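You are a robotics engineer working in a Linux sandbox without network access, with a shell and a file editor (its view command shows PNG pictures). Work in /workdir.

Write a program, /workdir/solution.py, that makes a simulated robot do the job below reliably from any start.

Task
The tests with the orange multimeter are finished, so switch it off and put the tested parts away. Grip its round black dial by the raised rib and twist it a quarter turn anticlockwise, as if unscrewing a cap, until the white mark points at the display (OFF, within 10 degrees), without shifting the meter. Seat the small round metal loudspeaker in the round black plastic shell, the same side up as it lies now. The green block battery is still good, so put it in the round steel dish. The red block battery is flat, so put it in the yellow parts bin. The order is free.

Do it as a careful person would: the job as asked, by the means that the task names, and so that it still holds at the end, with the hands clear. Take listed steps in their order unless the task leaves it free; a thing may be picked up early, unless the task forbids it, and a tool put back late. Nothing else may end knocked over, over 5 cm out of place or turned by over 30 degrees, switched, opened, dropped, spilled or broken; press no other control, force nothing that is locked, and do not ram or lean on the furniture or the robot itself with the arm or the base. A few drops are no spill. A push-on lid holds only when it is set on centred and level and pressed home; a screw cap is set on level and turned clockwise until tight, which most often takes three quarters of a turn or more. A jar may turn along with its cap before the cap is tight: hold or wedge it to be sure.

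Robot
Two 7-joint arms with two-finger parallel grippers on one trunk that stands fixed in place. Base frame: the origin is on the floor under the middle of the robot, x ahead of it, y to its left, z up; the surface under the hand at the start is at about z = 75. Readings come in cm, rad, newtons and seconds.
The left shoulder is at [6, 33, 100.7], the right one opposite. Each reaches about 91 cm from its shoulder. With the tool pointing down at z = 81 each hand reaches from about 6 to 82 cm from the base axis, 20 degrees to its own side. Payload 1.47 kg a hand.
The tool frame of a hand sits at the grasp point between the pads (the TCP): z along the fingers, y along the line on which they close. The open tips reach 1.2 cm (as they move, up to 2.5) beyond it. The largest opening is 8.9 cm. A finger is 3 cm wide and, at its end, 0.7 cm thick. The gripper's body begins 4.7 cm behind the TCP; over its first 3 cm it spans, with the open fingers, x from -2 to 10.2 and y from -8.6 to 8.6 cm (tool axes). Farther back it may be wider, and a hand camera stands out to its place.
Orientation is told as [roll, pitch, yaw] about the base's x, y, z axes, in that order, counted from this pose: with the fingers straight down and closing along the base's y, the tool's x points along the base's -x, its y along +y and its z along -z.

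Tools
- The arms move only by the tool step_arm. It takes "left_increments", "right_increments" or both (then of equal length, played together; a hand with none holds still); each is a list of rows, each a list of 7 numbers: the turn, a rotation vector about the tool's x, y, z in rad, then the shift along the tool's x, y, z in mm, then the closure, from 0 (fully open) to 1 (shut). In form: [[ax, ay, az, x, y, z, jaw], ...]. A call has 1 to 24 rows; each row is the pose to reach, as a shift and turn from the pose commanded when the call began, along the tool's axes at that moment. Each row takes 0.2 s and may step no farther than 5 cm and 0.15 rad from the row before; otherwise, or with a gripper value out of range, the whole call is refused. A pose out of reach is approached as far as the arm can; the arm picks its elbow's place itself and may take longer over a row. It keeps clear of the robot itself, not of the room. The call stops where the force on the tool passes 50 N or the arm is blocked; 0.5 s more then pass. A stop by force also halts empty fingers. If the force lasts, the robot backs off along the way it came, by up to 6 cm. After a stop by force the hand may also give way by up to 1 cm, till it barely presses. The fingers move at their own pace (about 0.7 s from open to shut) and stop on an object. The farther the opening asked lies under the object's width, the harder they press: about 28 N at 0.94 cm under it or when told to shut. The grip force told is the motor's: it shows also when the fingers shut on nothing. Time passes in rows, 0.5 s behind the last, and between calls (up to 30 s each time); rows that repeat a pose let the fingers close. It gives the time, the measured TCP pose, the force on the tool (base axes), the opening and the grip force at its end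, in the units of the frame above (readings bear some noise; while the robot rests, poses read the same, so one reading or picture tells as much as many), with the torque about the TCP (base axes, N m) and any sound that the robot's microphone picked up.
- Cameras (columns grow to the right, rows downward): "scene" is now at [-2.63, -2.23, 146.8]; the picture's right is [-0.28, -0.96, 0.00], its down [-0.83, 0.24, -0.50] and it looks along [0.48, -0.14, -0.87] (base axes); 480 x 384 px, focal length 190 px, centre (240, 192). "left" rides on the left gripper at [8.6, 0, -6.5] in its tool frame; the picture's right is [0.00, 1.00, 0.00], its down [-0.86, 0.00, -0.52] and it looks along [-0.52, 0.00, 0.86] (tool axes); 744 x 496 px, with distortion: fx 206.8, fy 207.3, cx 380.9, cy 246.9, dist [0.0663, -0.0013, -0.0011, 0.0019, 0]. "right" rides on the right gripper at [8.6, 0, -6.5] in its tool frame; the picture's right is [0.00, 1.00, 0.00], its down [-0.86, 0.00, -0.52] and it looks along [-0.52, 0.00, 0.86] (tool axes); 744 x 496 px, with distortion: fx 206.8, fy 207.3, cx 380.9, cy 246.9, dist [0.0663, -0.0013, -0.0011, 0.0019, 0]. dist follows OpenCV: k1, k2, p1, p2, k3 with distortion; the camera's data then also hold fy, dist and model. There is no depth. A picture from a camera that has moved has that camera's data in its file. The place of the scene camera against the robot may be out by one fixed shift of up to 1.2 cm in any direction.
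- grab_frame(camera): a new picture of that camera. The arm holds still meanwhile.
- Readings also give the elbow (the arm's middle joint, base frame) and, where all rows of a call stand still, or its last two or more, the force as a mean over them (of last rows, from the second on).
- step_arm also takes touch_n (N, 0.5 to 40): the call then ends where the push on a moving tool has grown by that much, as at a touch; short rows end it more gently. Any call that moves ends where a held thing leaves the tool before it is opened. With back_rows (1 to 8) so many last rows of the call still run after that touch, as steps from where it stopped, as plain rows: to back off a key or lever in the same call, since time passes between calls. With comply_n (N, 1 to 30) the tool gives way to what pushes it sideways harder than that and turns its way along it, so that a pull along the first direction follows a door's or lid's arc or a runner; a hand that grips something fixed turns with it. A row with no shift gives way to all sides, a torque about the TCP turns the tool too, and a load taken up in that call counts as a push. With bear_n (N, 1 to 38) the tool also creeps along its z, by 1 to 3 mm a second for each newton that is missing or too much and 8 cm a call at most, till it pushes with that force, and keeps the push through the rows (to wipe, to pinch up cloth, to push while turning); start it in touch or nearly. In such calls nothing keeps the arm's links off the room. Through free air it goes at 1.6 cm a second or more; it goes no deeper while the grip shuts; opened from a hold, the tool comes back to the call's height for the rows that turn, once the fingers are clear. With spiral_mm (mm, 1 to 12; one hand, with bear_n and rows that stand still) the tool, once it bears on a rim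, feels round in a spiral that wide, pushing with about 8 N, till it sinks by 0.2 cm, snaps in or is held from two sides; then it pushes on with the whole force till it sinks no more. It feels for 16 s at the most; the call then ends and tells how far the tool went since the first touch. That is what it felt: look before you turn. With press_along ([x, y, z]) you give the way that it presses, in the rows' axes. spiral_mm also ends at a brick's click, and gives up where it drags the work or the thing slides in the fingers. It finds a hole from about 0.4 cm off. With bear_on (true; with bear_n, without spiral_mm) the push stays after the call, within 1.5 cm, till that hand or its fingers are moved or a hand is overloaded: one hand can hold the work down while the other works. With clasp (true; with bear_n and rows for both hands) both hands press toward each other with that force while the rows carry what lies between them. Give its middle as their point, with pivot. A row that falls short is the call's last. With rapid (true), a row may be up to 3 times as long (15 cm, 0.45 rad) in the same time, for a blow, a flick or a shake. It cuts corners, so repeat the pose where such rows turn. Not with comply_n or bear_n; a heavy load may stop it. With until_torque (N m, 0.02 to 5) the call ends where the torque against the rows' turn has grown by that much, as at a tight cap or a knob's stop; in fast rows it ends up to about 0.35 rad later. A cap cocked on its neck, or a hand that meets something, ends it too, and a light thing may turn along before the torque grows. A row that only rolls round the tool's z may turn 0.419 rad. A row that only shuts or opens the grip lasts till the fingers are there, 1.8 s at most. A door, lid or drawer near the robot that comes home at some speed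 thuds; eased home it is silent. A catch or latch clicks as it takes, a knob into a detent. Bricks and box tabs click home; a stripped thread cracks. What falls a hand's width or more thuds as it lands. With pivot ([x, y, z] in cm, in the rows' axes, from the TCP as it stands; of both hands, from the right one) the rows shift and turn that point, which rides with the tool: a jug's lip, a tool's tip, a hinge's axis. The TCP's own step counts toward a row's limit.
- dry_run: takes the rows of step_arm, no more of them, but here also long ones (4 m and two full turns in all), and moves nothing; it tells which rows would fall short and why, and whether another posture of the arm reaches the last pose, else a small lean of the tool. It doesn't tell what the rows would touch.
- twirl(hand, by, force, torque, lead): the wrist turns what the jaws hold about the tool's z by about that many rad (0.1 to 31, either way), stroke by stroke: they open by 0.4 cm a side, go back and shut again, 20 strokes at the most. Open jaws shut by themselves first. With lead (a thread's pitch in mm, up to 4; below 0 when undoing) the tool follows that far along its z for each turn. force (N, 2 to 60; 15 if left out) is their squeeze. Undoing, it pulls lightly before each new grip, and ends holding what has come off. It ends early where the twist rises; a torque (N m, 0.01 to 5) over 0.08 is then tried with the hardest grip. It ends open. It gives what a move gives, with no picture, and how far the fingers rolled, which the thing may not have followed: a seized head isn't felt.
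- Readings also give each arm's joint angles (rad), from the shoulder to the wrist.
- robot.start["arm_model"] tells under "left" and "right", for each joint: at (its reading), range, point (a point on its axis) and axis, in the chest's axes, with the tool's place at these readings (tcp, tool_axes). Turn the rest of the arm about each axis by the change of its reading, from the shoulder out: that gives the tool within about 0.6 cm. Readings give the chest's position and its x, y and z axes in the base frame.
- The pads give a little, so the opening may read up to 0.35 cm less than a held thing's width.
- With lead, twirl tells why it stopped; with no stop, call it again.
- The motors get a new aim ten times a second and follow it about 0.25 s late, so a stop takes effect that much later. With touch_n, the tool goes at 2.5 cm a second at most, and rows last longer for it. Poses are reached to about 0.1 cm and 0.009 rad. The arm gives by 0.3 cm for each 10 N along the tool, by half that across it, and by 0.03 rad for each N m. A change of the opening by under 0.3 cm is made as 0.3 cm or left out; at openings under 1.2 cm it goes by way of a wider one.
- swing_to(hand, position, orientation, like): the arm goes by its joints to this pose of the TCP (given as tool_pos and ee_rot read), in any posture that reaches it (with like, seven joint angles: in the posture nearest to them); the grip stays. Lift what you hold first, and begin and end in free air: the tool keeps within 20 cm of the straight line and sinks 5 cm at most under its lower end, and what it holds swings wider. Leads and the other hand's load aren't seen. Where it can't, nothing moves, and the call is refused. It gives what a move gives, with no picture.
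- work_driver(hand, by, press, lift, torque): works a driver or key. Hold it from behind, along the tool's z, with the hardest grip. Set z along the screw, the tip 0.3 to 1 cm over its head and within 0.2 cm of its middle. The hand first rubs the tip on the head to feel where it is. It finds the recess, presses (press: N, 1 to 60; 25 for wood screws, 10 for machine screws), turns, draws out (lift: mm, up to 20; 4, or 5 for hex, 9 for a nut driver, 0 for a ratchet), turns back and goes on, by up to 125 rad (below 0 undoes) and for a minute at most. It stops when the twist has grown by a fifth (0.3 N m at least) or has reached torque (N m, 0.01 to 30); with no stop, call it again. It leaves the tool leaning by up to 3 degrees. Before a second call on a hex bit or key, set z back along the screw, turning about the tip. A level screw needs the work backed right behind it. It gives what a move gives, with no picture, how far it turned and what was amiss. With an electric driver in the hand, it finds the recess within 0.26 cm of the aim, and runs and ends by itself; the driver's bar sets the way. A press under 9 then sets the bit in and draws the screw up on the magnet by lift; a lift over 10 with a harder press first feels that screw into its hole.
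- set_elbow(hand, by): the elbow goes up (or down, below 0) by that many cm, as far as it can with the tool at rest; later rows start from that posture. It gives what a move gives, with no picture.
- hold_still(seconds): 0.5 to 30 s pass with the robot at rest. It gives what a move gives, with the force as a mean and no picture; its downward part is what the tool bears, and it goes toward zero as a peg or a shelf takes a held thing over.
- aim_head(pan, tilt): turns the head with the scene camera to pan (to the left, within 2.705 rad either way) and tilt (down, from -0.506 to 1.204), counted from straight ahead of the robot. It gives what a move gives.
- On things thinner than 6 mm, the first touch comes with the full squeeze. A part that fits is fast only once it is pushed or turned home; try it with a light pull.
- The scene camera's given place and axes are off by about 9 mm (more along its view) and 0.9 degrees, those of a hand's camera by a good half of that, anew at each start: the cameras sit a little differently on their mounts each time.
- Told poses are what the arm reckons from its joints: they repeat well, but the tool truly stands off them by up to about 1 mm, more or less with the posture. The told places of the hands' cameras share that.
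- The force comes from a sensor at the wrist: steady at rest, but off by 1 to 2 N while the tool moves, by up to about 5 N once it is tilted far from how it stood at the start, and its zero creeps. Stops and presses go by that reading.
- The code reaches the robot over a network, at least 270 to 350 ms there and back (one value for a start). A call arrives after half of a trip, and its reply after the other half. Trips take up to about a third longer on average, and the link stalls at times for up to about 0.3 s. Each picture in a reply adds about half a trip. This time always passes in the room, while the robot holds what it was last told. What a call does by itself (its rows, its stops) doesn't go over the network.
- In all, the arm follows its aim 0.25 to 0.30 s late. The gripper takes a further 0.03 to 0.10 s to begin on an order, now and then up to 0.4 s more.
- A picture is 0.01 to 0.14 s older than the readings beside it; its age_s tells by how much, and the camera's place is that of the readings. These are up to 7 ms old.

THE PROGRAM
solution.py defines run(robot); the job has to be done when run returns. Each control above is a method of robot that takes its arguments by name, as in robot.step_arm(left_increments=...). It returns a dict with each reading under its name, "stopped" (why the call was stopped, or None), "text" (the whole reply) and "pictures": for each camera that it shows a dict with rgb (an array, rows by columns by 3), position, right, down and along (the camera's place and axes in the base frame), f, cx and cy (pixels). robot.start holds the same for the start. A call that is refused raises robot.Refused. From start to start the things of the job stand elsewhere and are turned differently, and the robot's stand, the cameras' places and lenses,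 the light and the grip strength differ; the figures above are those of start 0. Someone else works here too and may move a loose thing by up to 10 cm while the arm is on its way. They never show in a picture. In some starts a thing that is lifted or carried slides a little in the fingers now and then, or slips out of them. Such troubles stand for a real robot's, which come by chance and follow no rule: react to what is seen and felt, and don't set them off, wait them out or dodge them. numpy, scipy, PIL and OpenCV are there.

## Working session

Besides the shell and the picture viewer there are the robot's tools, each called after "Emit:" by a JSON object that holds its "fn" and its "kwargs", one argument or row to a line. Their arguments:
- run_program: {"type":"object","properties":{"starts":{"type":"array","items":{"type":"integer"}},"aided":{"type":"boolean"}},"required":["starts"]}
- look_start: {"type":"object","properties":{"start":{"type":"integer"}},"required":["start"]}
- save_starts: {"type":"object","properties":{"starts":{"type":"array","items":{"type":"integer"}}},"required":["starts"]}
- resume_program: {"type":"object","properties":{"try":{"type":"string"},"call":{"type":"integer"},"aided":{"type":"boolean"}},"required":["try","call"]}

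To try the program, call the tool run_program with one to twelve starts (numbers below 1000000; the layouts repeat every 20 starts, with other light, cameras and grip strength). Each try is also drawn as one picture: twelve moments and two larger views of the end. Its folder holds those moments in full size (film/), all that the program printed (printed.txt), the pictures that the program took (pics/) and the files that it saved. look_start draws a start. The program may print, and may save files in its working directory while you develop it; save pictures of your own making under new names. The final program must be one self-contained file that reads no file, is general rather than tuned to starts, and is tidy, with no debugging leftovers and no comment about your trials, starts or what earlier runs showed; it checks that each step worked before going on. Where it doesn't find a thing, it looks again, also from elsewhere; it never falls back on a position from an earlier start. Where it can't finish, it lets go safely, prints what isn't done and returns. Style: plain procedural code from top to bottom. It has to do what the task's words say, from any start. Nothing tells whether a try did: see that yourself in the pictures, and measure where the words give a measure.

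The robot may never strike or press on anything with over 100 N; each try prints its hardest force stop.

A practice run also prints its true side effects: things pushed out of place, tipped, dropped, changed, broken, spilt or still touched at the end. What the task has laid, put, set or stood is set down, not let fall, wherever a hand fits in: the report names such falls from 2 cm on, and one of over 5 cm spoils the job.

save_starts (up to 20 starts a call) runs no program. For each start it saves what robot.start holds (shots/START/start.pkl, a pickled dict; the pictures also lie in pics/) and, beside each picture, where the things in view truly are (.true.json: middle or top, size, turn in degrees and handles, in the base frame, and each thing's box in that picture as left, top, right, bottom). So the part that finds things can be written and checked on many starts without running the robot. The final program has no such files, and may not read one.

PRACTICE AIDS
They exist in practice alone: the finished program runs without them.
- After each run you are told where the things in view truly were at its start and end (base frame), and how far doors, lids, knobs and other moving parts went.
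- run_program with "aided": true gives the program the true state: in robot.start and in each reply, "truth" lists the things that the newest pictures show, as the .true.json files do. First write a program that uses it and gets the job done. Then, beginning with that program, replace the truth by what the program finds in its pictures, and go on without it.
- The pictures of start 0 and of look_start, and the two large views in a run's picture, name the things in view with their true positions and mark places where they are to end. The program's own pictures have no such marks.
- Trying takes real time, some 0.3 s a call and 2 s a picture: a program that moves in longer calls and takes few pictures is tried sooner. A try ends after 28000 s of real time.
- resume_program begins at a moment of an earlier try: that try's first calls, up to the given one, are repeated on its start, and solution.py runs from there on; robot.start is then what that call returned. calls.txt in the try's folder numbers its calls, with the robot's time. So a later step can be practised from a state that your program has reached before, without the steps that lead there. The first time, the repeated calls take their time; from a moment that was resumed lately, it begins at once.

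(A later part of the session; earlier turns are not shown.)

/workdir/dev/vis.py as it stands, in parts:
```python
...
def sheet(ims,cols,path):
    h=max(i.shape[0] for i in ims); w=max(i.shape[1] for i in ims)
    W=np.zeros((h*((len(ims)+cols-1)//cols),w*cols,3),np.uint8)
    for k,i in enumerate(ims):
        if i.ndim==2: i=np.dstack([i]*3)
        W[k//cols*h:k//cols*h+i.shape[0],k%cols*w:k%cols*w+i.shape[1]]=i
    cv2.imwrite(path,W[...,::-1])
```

```bash
cd /workdir/dev && cat p3_find.py load.py motion.py t5.py vis.py
```

```text
# ---------------------------------------------------------------- finding things

def shifted(image, offset):
    return cv2.warpAffine(image, np.float32([[1, 0, -offset[1]], [0, 1, -offset[0]]]), image.shape[::-1])


def rim_evidence(name, view, grid, cell):
    """For each place of the grid, the share of a round thing's rim that shows as it should, and the share in sight."""
    light, yellow, clear = sample(view, grid, "light", "yellow", "clear")
    light, yellow = cv2.GaussianBlur(light, (0, 0), 0.12 / cell), cv2.GaussianBlur(yellow, (0, 0), 0.2 / cell)
    radius = {"dish": DISH_RADIUS, "shell": SHELL_RADIUS, "speaker": SPEAKER_RADIUS, "dial": TICKS_RADIUS}[name]
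    slope = np.gradient(light, cell)
    directions = unit(np.arange(32) * np.pi / 16)
    shown, in_sight = np.zeros((2, *light.shape), np.float32)
    for way in directions:
        def ring(image, beyond):
            return shifted(image, way * (radius + beyond) / cell)
        if name == "dish":
            across = np.abs(slope[0] * np.float32(way[0]) + slope[1] * np.float32(way[1]))
            along = np.abs(slope[0] * np.float32(way[1]) - slope[1] * np.float32(way[0]))
            edge = np.clip((across - 1.5 * along) / 0.2, 0, 1)
            evidence = np.maximum(ring(edge, -0.12), ring(edge, 0.12))
        elif name == "shell":
            outside = np.maximum(ring(light, 0.5), ring(light, 1.1))
            evidence = np.minimum((outside - ring(light, -0.3)) / 0.7, (outside + 0.9) / 0.3)
        elif name == "speaker":
            evidence = (np.maximum(ring(yellow, -0.35), ring(yellow, -0.7)) - np.maximum(ring(yellow, 0.45), 0) - 0.02) / 0.1
        else:
            dark = np.maximum(ring(light, -0.55), ring(light, 1.3))
            evidence = np.minimum((ring(light, 0) - dark) / 0.15, (-0.5 - dark) / 0.2)
        visible = ring(clear, 0) > 0.99
        shown += visible * np.clip(evidence, 0, 1)
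        in_sight += visible
    return shown / len(directions), in_sight / len(directions)


def find_round(name, views, centre, half):
    """The middle of the dish, shell, speaker or dial within half of centre, or None."""
    cell, border = 0.2, 42
    height, needed = {"dish": (DISH_HEIGHT, 0.55), "shell": (SHELL_HEIGHT, 0.72),
                      "speaker": (SPEAKER_RIM, 0.62), "dial": (METER_FACE, 0.55)}[name]
    grid = plane(centre, height, half + border * cell, cell)
    scores, weights = [], []
    for view in views:
        shown, in_sight = rim_evidence(name, view, grid, cell)
        steepness = (view["at"][2] - grid[..., 2]) / np.linalg.norm(grid - view["at"], axis=-1)
        scores.append(shown / np.maximum(in_sight, 0.6))
        weights.append(in_sight * steepness ** 3)
    scores, weights = np.array(scores), np.array(weights)
    weights *= scores + 0.15
    score = ((scores * weights).sum(0) / (weights.sum(0) + 0.01))[border:-border, border:-border]
    score = cv2.GaussianBlur(score, (0, 0), 0.7)
    best = np.unravel_index(score.argmax(), score.shape)
    return grid[border:-border, border:-border][best][:2] if score[best] > needed else None


def refine_round(name, view, centre, lift=0.0):
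    """The middle of the shell, speaker or dial from its rim in one close view, or None if the rim does not fit."""
    radius, height = {"shell": (SHELL_RADIUS, SHELL_HEIGHT), "speaker": (SPEAKER_RADIUS, SPEAKER_RIM),
                      "dial": (TICKS_RADIUS, METER_FACE)}[name]
    ways, cell = unit(np.arange(120) * np.pi / 60), 0.03
    for reach in 0.5, 0.3:
        radii = radius + np.arange(-round(reach / cell), round(reach / cell) + 1) * cell
        flat = centre + ways[:, None] * radii[:, None]
        points = np.dstack([flat, np.full(flat.shape[:2], TABLE + height + lift)])
        rgb, light, clear = sample(view, points, "rgb", "light", "clear")
        if name == "dial":
            signal = ndimage.gaussian_filter(light, (1.5, 2), mode=("wrap", "nearest"))
        elif name == "shell":
            signal = ndimage.gaussian_filter1d(rgb.mean(-1), 2, order=1, mode="nearest")
        else:
            signal = np.linalg.norm(ndimage.gaussian_filter1d(rgb, 2, axis=1, order=1, mode="nearest"), axis=-1)
        peak = signal.argmax(1)
        usable = (clear.min(1) > 0.99) & (peak > 0) & (peak < len(radii) - 1)
        if usable.sum() < 50:
            return None
        rim = flat[usable, peak[usable]]
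        fit = optimize.least_squares(lambda c: np.linalg.norm(rim - c[:2], axis=1) - c[2], [*centre, radius],
                                     loss="cauchy", f_scale=0.04)
        centre = fit.x[:2]
    return centre if np.sum(np.abs(fit.fun) < 0.1) >= 50 and abs(fit.x[2] - radius) < 0.2 else None


def blobs(view, layer, level, grid, cell, areas):
    """Patches of one colour: (middle, outline points that nothing hides, share of the outline that they make up)."""
    colour, yellow, clear = sample(view, grid, layer, "yellow", "clear")
    hidden = clear < 0.99
    if layer != "yellow":
        hidden |= yellow > 0.3
    hidden = ndimage.maximum_filter(hidden, 5, mode="constant", cval=True)
    mask = cv2.morphologyEx(np.uint8((colour > level) & (clear > 0.99)), cv2.MORPH_CLOSE, np.ones((5, 5)))
    mask = cv2.morphologyEx(mask, cv2.MORPH_OPEN, np.ones((3, 3)))
    found = []
    for contour in cv2.findContours(mask, cv2.RETR_EXTERNAL, cv2.CHAIN_APPROX_NONE)[0]:
        hull = cv2.convexHull(contour)
        if not areas[0] < cv2.contourArea(hull) * cell ** 2 < areas[1]:
            continue
        if layer != "yellow":
            filled = cv2.fillConvexPoly(np.zeros_like(mask), hull, 1)
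            contour = cv2.findContours(filled, cv2.RETR_EXTERNAL, cv2.CHAIN_APPROX_NONE)[0][0]
        j, i = contour[::max(1, len(contour) // 120), 0].T
        open_edge = ~hidden[i, j]
        if open_edge.sum() >= 15:
            found.append((grid[i, j].mean(0)[:2], grid[i, j][open_edge], open_edge.mean()))
    return found


def box_distance(pose, size, floor, eyes, points):
    """How far each ray from eye to point passes outside a box at (x, y, yaw); negative where it goes through."""
    axes = Rotation.from_euler("z", pose[2]).as_matrix()
    rays, origins = (points - eyes) @ axes, (eyes - at_height(pose, floor + size[2] / 2)) @ axes
    normals = np.cross(rays[:, None], np.eye(3))
    normals /= np.linalg.norm(normals, axis=-1, keepdims=True) + 1e-9
    return (np.abs(np.sum(normals * origins[:, None], -1)) - np.abs(normals) @ size / 2).max(1)


def fit_box(starts, size, floor, eyes, points, tolerance):
    """The pose of a box whose outline runs through the points, and the share of them that it meets."""
    fits = []
    for pose in starts:
        for scale in 4 * tolerance, tolerance / 2:
            fit = optimize.least_squares(box_distance, pose, args=(size, floor, eyes, points), loss="cauchy",
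                                         f_scale=scale, x_scale=[1, 1, 2 / size[0]], max_nfev=25)
            pose = fit.x
        fits.append(fit)
    best = min(fits, key=lambda fit: fit.cost)
    return best.x, np.mean(np.exp(-0.5 * (best.fun / tolerance) ** 2))


def find_bin(views, centre, half, last=None):
    """The bin's (x, y, yaw), or None. Given its last pose, only the neighbourhood of that is tried."""
    cell = 0.2
    grid = plane(centre, BIN_SIZE[2] / 2, half + 15, cell)
    patches = [(view["at"], *blob) for view in views for blob in blobs(view, "yellow", 0.22, grid, cell, (110, 9999))]
    if not patches:
        return None
    eyes = np.concatenate([np.tile(eye, (len(points), 1)) for eye, _, points, _ in patches])
    points = np.concatenate([points for _, _, points, _ in patches])
    middle = np.median([patch[1] for patch in patches], 0)
    starts = [last] if last is not None else [[*middle, yaw] for yaw in np.arange(6) * np.pi / 6]
    pose, share = fit_box(starts, BIN_SIZE, 0, eyes, points, 0.3)
    return pose if share > 0.45 else None


def find_battery(colour, views, centre, half, floor=0.0):
    """A battery's pose (x, y, yaw) and its size as it lies, or None."""
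    cell = 0.1
    grid = plane(centre, floor + 1.2, half + 4, cell)
    sightings = []
    for view in views:
        for level in {"red": (0.12, 0.22), "green": (0.07, 0.18)}[colour]:
            for middle, points, whole in blobs(view, colour, level, grid, cell, (5.5, 30)):
                if np.abs(middle - centre[:2]).max() > half:
                    continue
                long_way = np.linalg.svd(points[:, :2] - points[:, :2].mean(0), full_matrices=False)[2][0]
                starts = [[*middle, np.arctan2(long_way[1], long_way[0]) + turn] for turn in (-0.5, 0.5)]
                for size, likelihood in zip(BATTERY_SIZES, (1.0, 0.9)):
                    pose, share = fit_box(starts, size, floor, np.tile(view["at"], (len(points), 1)), points, 0.17)
                    sightings.append((share * likelihood * min(whole + 0.15, 1), pose, size, id(view)))
    sightings = [s for s in sightings if s[0] > 0.55]
    if not sightings:
        return None

    def support(sighting):
        near = [s for s in sightings if np.linalg.norm(s[1][:2] - sighting[1][:2]) < 1.2]
        return sum(max([s[0] - 0.5 for s in near if s[3] == id(view)], default=0) for view in views), sighting[0]

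    return max(sightings, key=support)[1:3]


def find_bottle(views, centre, half):
    """The middle of the tall green spray bottle, which the hand must keep away from, or None."""
    grid = plane(centre, 12, half + 10, 0.5)
    green, clear = np.moveaxis([sample(view, grid, "green", "clear") for view in views], 1, 0)
    hits, looks = ((green > 0.15) & (clear > 0.99)).sum(0), (clear > 0.99).sum(0)
    solid = (hits >= 2) & (hits >= looks - 1) & (hits > looks / 2)
    labels, count = ndimage.label(solid)
    if count == 0:
        return None
    weight = ndimage.sum_labels(hits ** 2, labels, np.arange(1, count + 1))
    return grid[labels == weight.argmax() + 1].mean(0)[:2]


def read_dial(view, centre):
    """The directions from the middle of the dial to its white mark and to the display, or None."""
    angles = np.radians(np.arange(0, 360, 0.5))

    def brightness(along, across, height):
        offsets = np.array([[a, b] for a in along for b in across])
        flat = centre + offsets[:, :1] * unit(angles)[:, None] + offsets[:, 1:] * unit(angles + np.pi / 2)[:, None]
        light, clear = sample(view, np.dstack([flat, np.full(flat.shape[:2], TABLE + height)]), "light", "clear")
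        clear = clear > 0.99
        return np.where(clear.mean(1) > 0.6, (light * clear).sum(1) / np.maximum(clear.sum(1), 1), np.nan)

    def middle_of_peak(score):
        score = np.nan_to_num(score, nan=-9)
        offsets = wrapped(angles - angles[score.argmax()])
        weights = np.maximum(score - 0.6 * score.max(), 0) * (np.abs(offsets) < 0.4)
        return (angles[score.argmax()] + np.average(offsets, weights=weights)) if score.max() > 0.25 else None

    stripe = np.linspace(1.35, 1.9, 6)
    mark = middle_of_peak(brightness(stripe, [-0.04, 0.04], RIB_TOP) - brightness(stripe, [-0.5, 0.5], RIB_TOP))
    rows, columns = DISPLAY_DISTANCE + np.linspace(-0.9, 0.9, 5), np.linspace(-2.9, 2.9, 15)
    frame = [brightness(rows, [side * 3.4, side * 3.6], METER_FACE + 0.3) for side in (-1, 1)]
    frame.append(brightness([DISPLAY_DISTANCE - 2.0], columns, METER_FACE + 0.3))
    display = middle_of_peak(brightness(rows, columns, METER_FACE + 0.3) - np.max(frame, 0))
    return None if mark is None or display is None else (mark, display)


import pickle, json, numpy as np, cv2, os, sys, types
T=json.load(open('/workdir/dev/truth.json'))
def build(parts=None):
    import glob
    src=''.join(open(p).read() for p in sorted(glob.glob('/workdir/dev/p[0-9]_*.py')))
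    open('/workdir/dev/sol.py','w').write(src)
    import importlib, sol; importlib.reload(sol); return sol
S=build()
def views(run,s):
    L=pickle.load(open(f'/workdir/runs/{run}_start{s}/log.pkl','rb'))
    cache=f'/workdir/runs/{run}_start{s}/mount.pkl'
    if os.path.exists(cache): M=pickle.load(open(cache,'rb'))
    else:
        M={}
        for c,ce in [('left',[38,22]),('right',[47,-20])]:
            V=[S.make_view(d['pic'],*d['tool'],8.89,np.zeros(6)) for d in L if d['cam']==c and d['tag']=='survey']
            M[c]=S.calibrate(V,ce); print(s,c,M[c].round(3))
        pickle.dump(M,open(cache,'wb'))
    out=[]
    for d in L:
        v=S.make_view(d['pic'],*d['tool'],d.get('opening',8.89),M[d['cam']]); v['tag']=d['tag']; v['cam']=d['cam']; out.append(v)
    return out
import numpy as np, cv2, pickle
from scipy.spatial.transform import Rotation
DOWN = np.diag([-1.0, 1.0, -1.0])
state = {"yaw": {"left": 0.0, "right": 0.0}, "jaw": {"left": 0.0, "right": 0.0}}
def axes(yaw, lean=(0, 0)):
    return (Rotation.from_rotvec([lean[0], lean[1], 0]) * Rotation.from_euler("z", yaw)).as_matrix() @ DOWN
def tool(hand):
    reply = state["reply"]
    return np.array(reply[hand + "_tool_pos"]), Rotation.from_euler("xyz", reply[hand + "_ee_rot"]).as_matrix() @ DOWN
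def attitude(hand):
    R = tool(hand)[1]
    lean = np.cross([0, 0, -1], R[:, 2])
    lean = lean / np.sinc(np.arcsin(min(np.linalg.norm(lean), 1)) / np.pi)
    x = Rotation.from_rotvec(-lean).apply(R[:, 0])
    yaw = np.arctan2(-x[1], -x[0])
    last = state["yaw"][hand]
    return last + (yaw - last + np.pi) % (2 * np.pi) - np.pi, lean[:2]
def move(robot, hand, pos, yaw=None, lean=(0, 0), opening=None, step=4.0, turn=0.13, **options):
    if opening is not None:
        state["jaw"][hand] = float(np.clip(1 - opening / 8.89, 0, 1))
    for _ in range(8):
        p0, R0 = tool(hand)
        yaw0, lean0 = attitude(hand)
        yaw = yaw0 if yaw is None else yaw
        count = int(max(1, np.ceil(np.linalg.norm(pos - p0) / step), np.ceil(np.hypot(yaw - yaw0, np.linalg.norm(lean - lean0)) / turn)))
        rows = []
        for s in np.arange(1, min(count, 22) + 1) / count:
            R = axes(yaw0 + s * (yaw - yaw0), lean0 + s * (lean - lean0))
            rows.append([*Rotation.from_matrix(R0.T @ R).as_rotvec().tolist(), *(10 * s * R0.T @ (pos - p0)).tolist(), state["jaw"][hand]])
        reply = state["reply"] = robot.step_arm(**{hand + "_increments": rows}, **options)
        state["yaw"][hand] = yaw0 + s * (yaw - yaw0) / 2
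        state["yaw"][hand] = attitude(hand)[0]
        log('move',hand,np.round(pos,2),round(yaw,2),'err',np.round(tool(hand)[0]-pos,2),round(state['yaw'][hand]-yaw,3),(reply['stopped'] or '').replace('stopped in row','ST').replace('hand): the force on the tool changed by as much as was asked','')[:40],'t',reply['t'],'F',reply[hand+'_force'],'T',reply[hand+'_torque'],'op',reply[hand+'_opening'],reply[hand+'_grasp_force'],'j7',reply[hand+'_joint angles'][6])
        if reply["stopped"] or count <= 22:
            return reply["stopped"]
LOG=[]
def snap(robot,cam,tag=''):
    r=robot.grab_frame(camera=cam)
    LOG.append(dict(tag=tag,cam=cam,pic=r['pictures'][cam],truth=r.get('truth'),tool=tool(cam) if cam!='scene' else None))
    return r
LF=open('log.txt','w')
def log(*a): print(*a,file=LF,flush=True)
def jaws(robot,hand,opening):
    state['jaw'][hand]=float(np.clip(1-opening/8.89,0,1))
    r=state['reply']=robot.step_arm(**{hand+'_increments':[[0,0,0,0,0,0,state['jaw'][hand]]]})
    log('jaws',opening,r[hand+'_opening'],r[hand+'_grasp_force'],r[hand+'_force'],r[hand+'_torque'],r[hand+'_tool_pos'],r['stopped'])
def tr(*names):
    for t in state['reply']['truth']:
        if t['name'] in names: log('   TRUTH',t['name'],t.get('centre'),t.get('yaw'),t.get('tilt'),t.get('now'))
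from load import *; import vis, time
ims=[]
def e(p,t): return None if p is None else (np.round(np.array(p[:2])-t[:2],2).tolist()+([round(float(np.degrees((p[2]-np.radians(t[2])+np.pi/2)%np.pi-np.pi/2)),1)] if len(p)>2 else []))
for s in range(4):
    V=views('004',s); t=T[str(s)]
    Ls=[v for v in V if v['cam']=='left' and v['tag']=='survey']; Rs=[v for v in V if v['cam']=='right' and v['tag']=='survey']
    t0=time.time()
    d=S.find_round('dial',Ls,[38,22],25); print(s,'dial',e(d,t['dial']),end=' ')
    for v in V:
        if v['tag']=='dial':
            c=S.refine_round('dial',v,d); r=S.read_dial(v,c); print(e(c,t['dial']),None if r is None else np.degrees(S.wrapped(np.array(r))).round(1),end=' ')
            if s<2 :
                g=S.plane(c,3.4,10,.04); g[...,:2]=c+(g[...,:2]-c)@S.Rotation.from_euler('z',37,degrees=True).as_matrix()[:2,:2].T
                ims.append(vis.grid(S.sample(v,g,'rgb')[0].astype(np.uint8),.04))
    print()
    C=np.array([47,-25])
    for n in 'dish','shell','speaker':
        p=S.find_round(n,Rs,C,35); print('  ',n,e(p,t[n]),end=' ')
        for v in V:
            if v['tag']==n: q=S.find_round(n,[v],p,12); print(e(q,t[n]),e(S.refine_round(n,v,q),t[n]),end='')
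    print('\n   bin',e(S.find_bin(Rs,C,35),t['bin']),[e(S.find_bin([v],t['bin'],10,np.array(t['bin'])*[1,1,np.pi/180]),t['bin']) for v in V[-2:]],'bottle',S.find_bottle(Rs,C,35)-t['dial'][:2]+[34.5,30])
    for n in 'red','green':
        p=S.find_battery(n,Rs,C,35); print('  ',n,p and (e(p[0],t[n]),p[1][1]),end=' ')
        for v in V:
            if v['tag']==n: p=S.find_battery(n,[v],np.array(t[n][:2]),12); print(p and (e(p[0],t[n]),p[1][1]),end='')
    print('  time',round(time.time()-t0,1))
vis.sheet(ims[:3],3,'a.png')
import numpy as np, cv2, pickle, json
def project(pic,P):
    P=np.asarray(P,float)-pic['position']
    x,y,z=P@pic['right'],P@pic['down'],P@pic['along']
    zz=np.maximum(z,1e-3); x=x/zz; y=y/zz
    if 'dist' in pic:
        k1,k2,p1,p2,k3=pic['dist']; r2=np.minimum(x*x+y*y,9)
        g=1+r2*(k1+r2*(k2+r2*k3))
        x,y=x*g+2*p1*x*y+p2*(r2+2*x*x), y*g+p1*(r2+2*y*y)+2*p2*x*y
    return np.stack([pic['cx']+pic['f']*x,pic['cy']+pic.get('fy',pic['f'])*y],-1)
def ortho(pic,c,z,half,res):
    n=int(round(half/res)); a=np.arange(-n,n+1)*res
    X,Y=np.meshgrid(c[0]-a,c[1]-a,indexing='ij')
    uv=project(pic,np.stack([X,Y,np.full_like(X,z)],-1)).astype(np.float32)
    return cv2.remap(pic['rgb'],uv[...,0],uv[...,1],cv2.INTER_CUBIC)
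def grid(im,res,step=1.0):
    im=im.copy(); n=im.shape[0]//2; k=int(round(step/res))
    for i in range(n%k,im.shape[0],k):
        for j in range(n%k,im.shape[1],k): cv2.circle(im,(j,i),1,(0,255,0),-1)
    cv2.drawMarker(im,(n,n),(255,0,0),cv2.MARKER_CROSS,10,1)
    return im
def sheet(ims,cols,path):
    h=max(i.shape[0] for i in ims); w=max(i.shape[1] for i in ims)
    W=np.zeros((h*((len(ims)+cols-1)//cols),w*cols,3),np.uint8)
    for k,i in enumerate(ims):
        if i.ndim==2: i=np.dstack([i]*3)
        W[k//cols*h:k//cols*h+i.shape[0],k%cols*w:k%cols*w+i.shape[1]]=i
    cv2.imwrite(path,W[...,::-1])
```

View /workdir/start0/pics/000_scene.png

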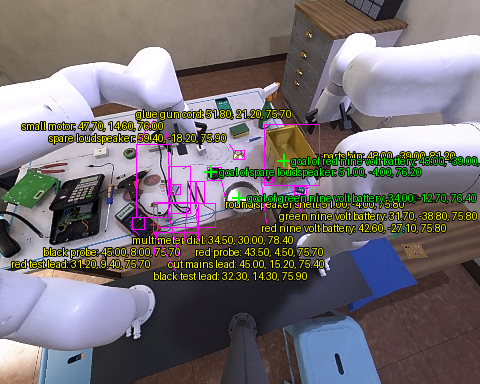

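View /workdir/dev/scene0.png

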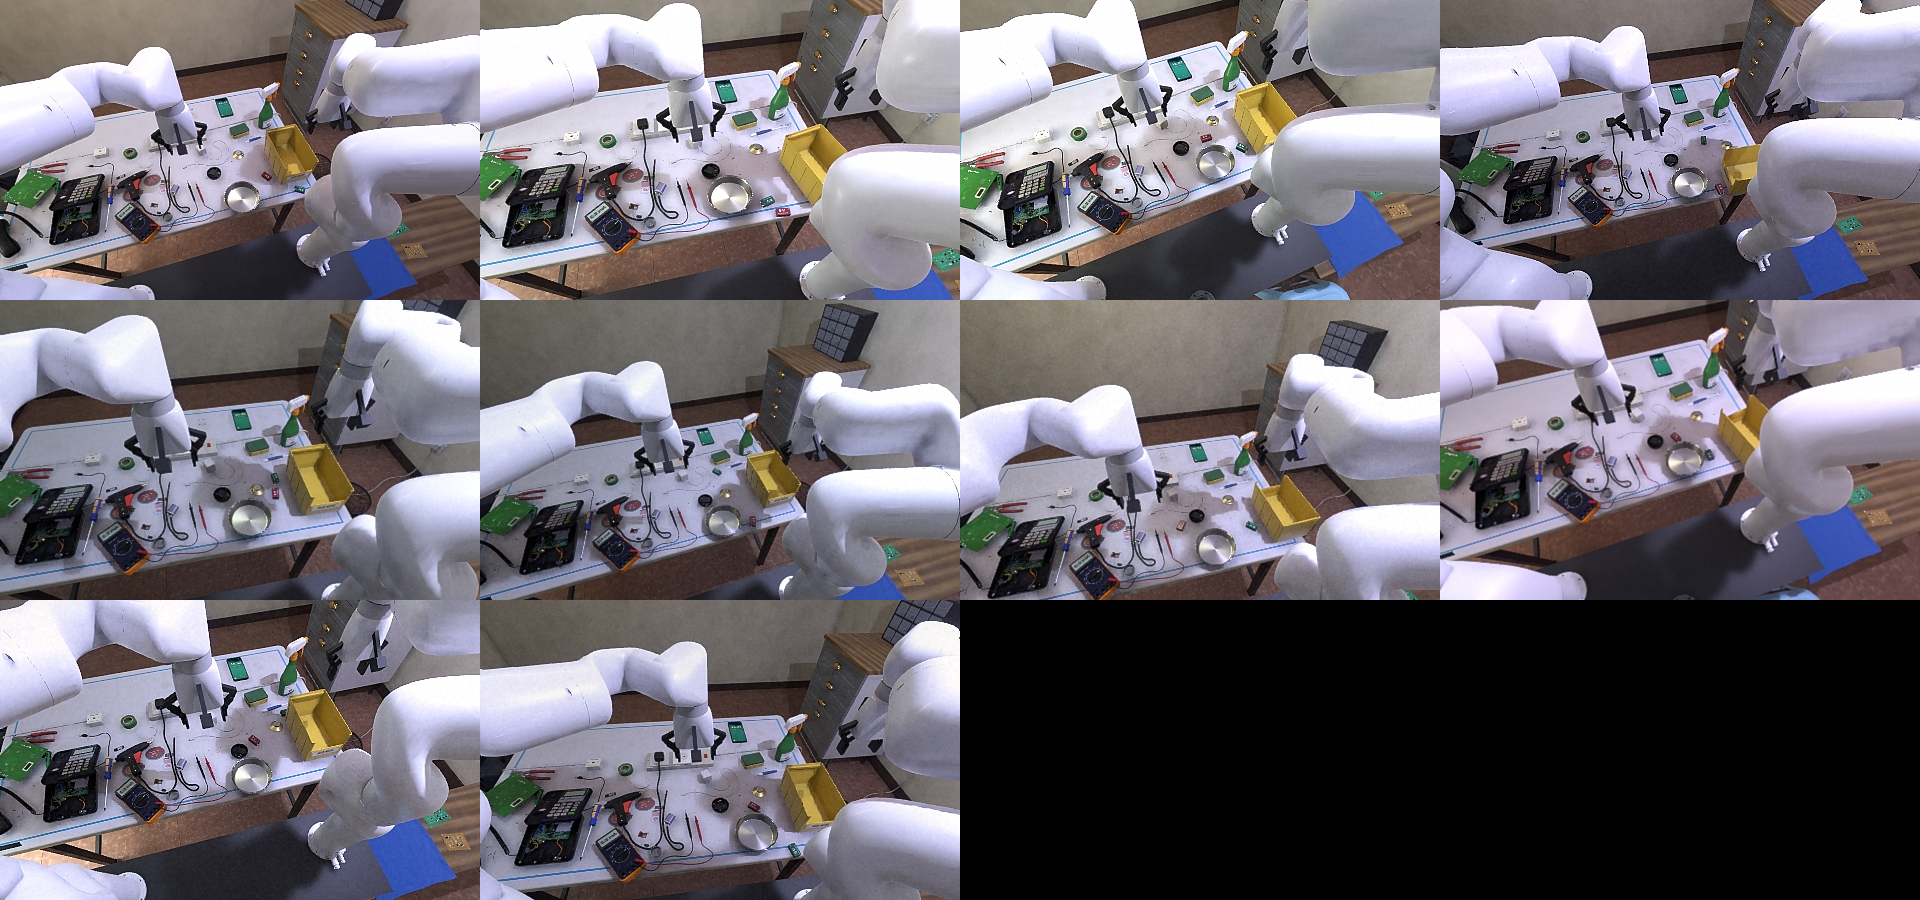

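```bash
cd /workdir/dev && python3 -c "
import json
T=json.load(open('truth.json'))
for k,v in T.items(): print(k,v)
"; ls ../shots/0 ../shots/0/pics ../runs/004_start0 ../runs/004_start0/pics; nproc; free -g; python3 -c "
import json
for t in json.load(open('/workdir/shots/0/pics/000_scene.true.json')): print(t)
" | cut -c1-330
```

```text
0 {'dial': [34.5, 30.0, 0], 'speaker': [59.4, -18.2, -13.0], 'shell': [51.0, -4.0, 0], 'green': [31.7, -38.8, 57.0], 'red': [42.6, -27.1, 30.0], 'dish': [34.0, -12.7, 0], 'bin': [48.0, -39.0, -90.0]}
1 {'dial': [34.5, 25.0, 0], 'speaker': [58.8, -29.0, -27.0], 'shell': [51.0, -9.0, 0], 'green': [34.4, -25.5, 103.0], 'red': [29.4, -29.5, -98.0], 'dish': [38.4, -13.2, 0], 'bin': [42.1, -45.2, -79.0]}
2 {'dial': [29.5, 20.0, 0], 'speaker': [55.0, -32.2, -102.0], 'shell': [46.0, -14.0, 0], 'green': [36.5, -37.3, -144.0], 'red': [46.8, -25.8, -93.0], 'dish': [33.4, -23.7, 0], 'bin': [43.0, -49.0, -90.0]}
3 {'dial': [34.5, 25.0, 0], 'speaker': [53.9, -39.4, -48.0], 'shell': [50.7, -10.8, 0], 'green': [58.7, -29.0, 169.0], 'red': [31.0, -27.9, -174.0], 'dish': [36.1, -15.6, 0], 'bin': [34.5, -43.1, 178.0]}
4 {'dial': [34.5, 30.0, 0], 'speaker': [51.6, -17.9, -165.0], 'shell': [51.0, -4.0, 0], 'green': [55.3, -26.2, 179.0], 'red': [48.1, -24.3, -11.0], 'dish': [38.0, -12.0, 0], 'bin': [48.0, -39.0, -90.0]}
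5 {'dial': [39.5, 25.0, 0], 'speaker': [55.5, -23.2, 105.0], 'shell': [53.4, -12.7, 0], 'green': [69.6, -23.3, -144.0], 'red': [36.5, -29.1, 157.0], 'dish': [39.5, -17.2, 0], 'bin': [53.0, -44.0, -90.0]}
6 {'dial': [34.5, 25.0, 0], 'speaker': [58.9, -30.8, -83.0], 'shell': [52.4, -14.3, 0], 'green': [42.4, -35.3, 44.0], 'red': [49.4, -7.1, -35.0], 'dish': [35.6, -17.7, 0], 'bin': [44.8, -48.3, 92.0]}
7 {'dial': [34.5, 25.0, 0], 'speaker': [59.2, -30.3, 14.0], 'shell': [51.0, -9.0, 0], 'green': [38.0, -27.5, 1.0], 'red': [50.3, -17.8, -157.0], 'dish': [38.0, -17.0, 0], 'bin': [38.3, -44.2, 101.0]}
8 {'dial': [34.5, 25.0, 0], 'speaker': [56.7, -32.2, 89.0], 'shell': [47.5, -13.5, 0], 'green': [62.6, -38.4, 92.0], 'red': [51.3, -20.9, -149.0], 'dish': [34.4, -14.8, 0], 'bin': [48.0, -44.0, -90.0]}
9 {'dial': [29.5, 25.0, 0], 'speaker': [52.1, -27.4, 143.0], 'shell': [46.4, -10.0, 0], 'green': [25.0, -33.2, 13.0], 'red': [44.2, -23.3, -133.0], 'dish': [32.4, -21.0, 0], 'bin': [43.0, -44.0, -90.0]}
10 {'dial': [39.5, 25.0, 0], 'speaker': [56.7, -23.7, -37.0], 'shell': [56.8, -10.4, 0], 'green': [50.5, -33.8, 133.0], 'red': [38.8, -29.7, 128.0], 'dish': [40.6, -15.5, 0], 'bin': [53.6, -46.5, 94.0]}
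11 {'dial': [34.5, 30.0, 0], 'speaker': [42.3, -24.5, 170.0], 'shell': [51.0, -4.0, 0], 'green': [29.9, -34.3, 21.0], 'red': [50.3, -13.1, 70.0], 'dish': [38.0, -12.0, 0], 'bin': [48.0, -39.0, -90.0]}
12 {'dial': [34.5, 30.0, 0], 'speaker': [56.4, -24.7, -106.0], 'shell': [51.0, -4.0, 0], 'green': [30.9, -35.4, 126.0], 'red': [43.3, -27.3, 45.0], 'dish': [38.0, -12.0, 0], 'bin': [48.0, -39.0, -90.0]}
13 {'dial': [29.5, 25.0, 0], 'speaker': [52.8, -27.0, -79.0], 'shell': [46.0, -9.0, 0], 'green': [26.0, -38.9, 128.0], 'red': [46.9, -18.9, -87.0], 'dish': [31.0, -18.6, 0], 'bin': [46.6, -42.4, 90.0]}
14 {'dial': [39.5, 25.0, 0], 'speaker': [64.8, -32.1, 90.0], 'shell': [56.0, -9.0, 0], 'green': [50.2, -30.6, -111.0], 'red': [65.1, -23.1, 118.0], 'dish': [43.0, -17.0, 0], 'bin': [49.4, -44.8, 85.0]}
15 {'dial': [39.5, 25.0, 0], 'speaker': [62.1, -29.2, -178.0], 'shell': [56.0, -9.0, 0], 'green': [35.6, -30.3, 24.0], 'red': [45.5, -32.0, 147.0], 'dish': [40.8, -15.9, 0], 'bin': [51.9, -46.7, -105.0]}
16 {'dial': [34.5, 30.0, 0], 'speaker': [63.5, -18.9, -94.0], 'shell': [47.3, -5.1, 0], 'green': [31.6, -29.1, 3.0], 'red': [54.6, -20.5, 3.0], 'dish': [38.9, -18.8, 0], 'bin': [48.0, -39.0, -90.0]}
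17 {'dial': [34.5, 30.0, 0], 'speaker': [59.4, -25.0, -162.0], 'shell': [49.9, -4.1, 0], 'green': [31.9, -37.2, -155.0], 'red': [49.0, -12.9, 161.0], 'dish': [36.4, -8.4, 0], 'bin': [48.0, -39.0, -90.0]}
18 {'dial': [34.5, 20.0, 0], 'speaker': [57.8, -43.8, 96.0], 'shell': [51.0, -14.0, 0], 'green': [51.8, -34.4, -6.0], 'red': [52.3, -24.8, 116.0], 'dish': [36.6, -26.7, 0], 'bin': [40.9, -49.2, 90.0]}
19 {'dial': [29.5, 25.0, 0], 'speaker': [51.6, -29.5, 87.0], 'shell': [46.0, -9.0, 0], 'green': [25.5, -30.0, 101.0], 'red': [33.4, -32.3, 123.0], 'dish': [30.7, -15.0, 0], 'bin': [42.3, -46.9, -76.0]}
../runs/004_start0:
calls.txt
film
film.png
log.pkl
mount.pkl
pics
printed.txt
solution.py

../runs/004_start0/pics:
000_left.json
000_left.png
000_right.json
000_right.png
000_scene.json
000_scene.png
002_left.json
002_left.png
005_left.json
005_left.png
007_left.json
007_left.png
010_left.json
010_left.png
012_left.json
012_left.png
015_left.json
015_left.png
018_right.json
018_right.png
021_right.json
021_right.png
023_right.json
023_right.png
026_right.json
026_right.png
028_right.json
028_right.png
031_right.json
031_right.png
033_right.json
033_right.png
036_right.json
036_right.png
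038_right.json
038_right.png

../shots/0:
pics
start.pkl

../shots/0/pics:
000_left.json
000_left.png
000_left.true.json
000_right.json
000_right.png
000_right.true.json
000_scene.json
000_scene.png
000_scene.true.json
2
               total        used        free      shared  buff/cache   available
Mem:               3           0           3           0           0           3
Swap:              0           0           0
time_s
things
```

```bash
cd /workdir/dev && python3 -c "
import json,cv2,vis,glob
for t in json.load(open('/workdir/shots/0/pics/000_scene.true.json'))['things']: print({k:v for k,v in t.items() if k!='box'})
ims=[cv2.imread(p)[...,::-1] for p in sorted(glob.glob('/workdir/runs/004_start0/pics/0[123]*_right.png'))]
vis.sheet(ims,3,'a.png')
" | cut -c1-260
```

```text
{'name': 'multimeter dial', 'centre': [34.5, 30.0, 78.4], 'handles': [[34.5, 30.0, 78.7]], 'moves': 'turns', 'axis': [0.0, 0.0, -1.0], 'pivot': [34.5, 30.0, 78.1], 'now': 90.0, 'shut_open': [0.0, 90.0]}
{'name': 'spare loudspeaker', 'centre': [59.4, -18.2, 75.9], 'size': [5.7, 5.7, 1.9], 'yaw': -13.0, 'tilt': 0, 'foot_top_z': [75.0, 76.9]}
{'name': 'round speaker shell', 'centre': [51.0, -4.0, 75.8], 'size': [6.9, 6.6, 1.6], 'yaw': -90.0, 'tilt': 0, 'foot_top_z': [75.0, 76.6]}
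{'name': 'green nine volt battery', 'centre': [31.7, -38.8, 75.8], 'size': [4.8, 2.6, 1.7], 'yaw': 57.0, 'tilt': 0, 'foot_top_z': [75.0, 76.7]}
{'name': 'screw dish', 'top': [34.0, -12.7, 76.4], 'size': [9.4, 9.4], 'yaw': 10.0}
{'name': 'red nine volt battery', 'centre': [42.6, -27.1, 75.8], 'size': [4.8, 2.6, 1.7], 'yaw': 30.0, 'tilt': 0, 'foot_top_z': [75.0, 76.7]}
{'name': 'scrap box', 'top': [48.0, -39.0, 75.4], 'size': [13.6, 22.1], 'yaw': -90.0}
{'name': 'parts bin', 'centre': [48.0, -39.0, 81.2], 'size': [15.0, 23.5, 12.5], 'yaw': -90.0, 'tilt': 0, 'foot_top_z': [75.0, 87.5], 'handles': [[36.5, -39.0, 81.5]]}
{'name': 'red probe', 'centre': [43.5, 4.5, 75.7], 'size': [12.4, 1.4, 1.4], 'yaw': 8.0, 'tilt': 2, 'foot_top_z': [74.7, 76.6]}
{'name': 'black probe', 'centre': [45.0, 8.0, 75.7], 'size': [12.4, 1.4, 1.4], 'yaw': 8.0, 'tilt': 2, 'foot_top_z': [74.7, 76.6]}
{'name': 'small motor', 'centre': [47.7, 14.6, 76.0], 'size': [2.9, 5.2, 2.1], 'yaw': -122.0, 'tilt': 0, 'foot_top_z': [75.0, 77.1]}
{'name': 'cut mains lead', 'centre': [45.0, 15.2, 75.4], 'corners': [[61.6, 16.0, 75.4], [61.6, 16.0, 75.4], [35.6, 12.9, 75.4], [35.8, 10.0, 75.4]], 'top_z': 75.4}
{'name': 'charging plug', 'centre': [59.2, 9.0, 75.3], 'size': [1.2, 0.6, 2.0], 'yaw': 10.0, 'tilt': 90, 'foot_top_z': [75.0, 75.7]}
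{'name': 'red test lead', 'centre': [31.2, 9.4, 75.7], 'corners': [[37.3, 3.6, 75.4], [30.7, 22.4, 79.4], [30.7, 22.4, 79.4], [31.6, 0.1, 75.2]], 'top_z': 79.4}
{'name': 'black test lead', 'centre': [32.3, 14.3, 75.9], 'corners': [[38.8, 7.1, 75.4], [29.6, 23.9, 79.4], [28.6, 21.5, 77.6], [34.8, 6.9, 75.2]], 'top_z': 79.4}
{'name': 'glue gun cord', 'centre': [51.8, 21.2, 75.7], 'corners': [[75.0, 19.0, 79.2], [75.0, 19.0, 79.2], [39.2, 26.9, 75.5], [38.0, 19.2, 75.4]], 'top_z': 79.2}
```

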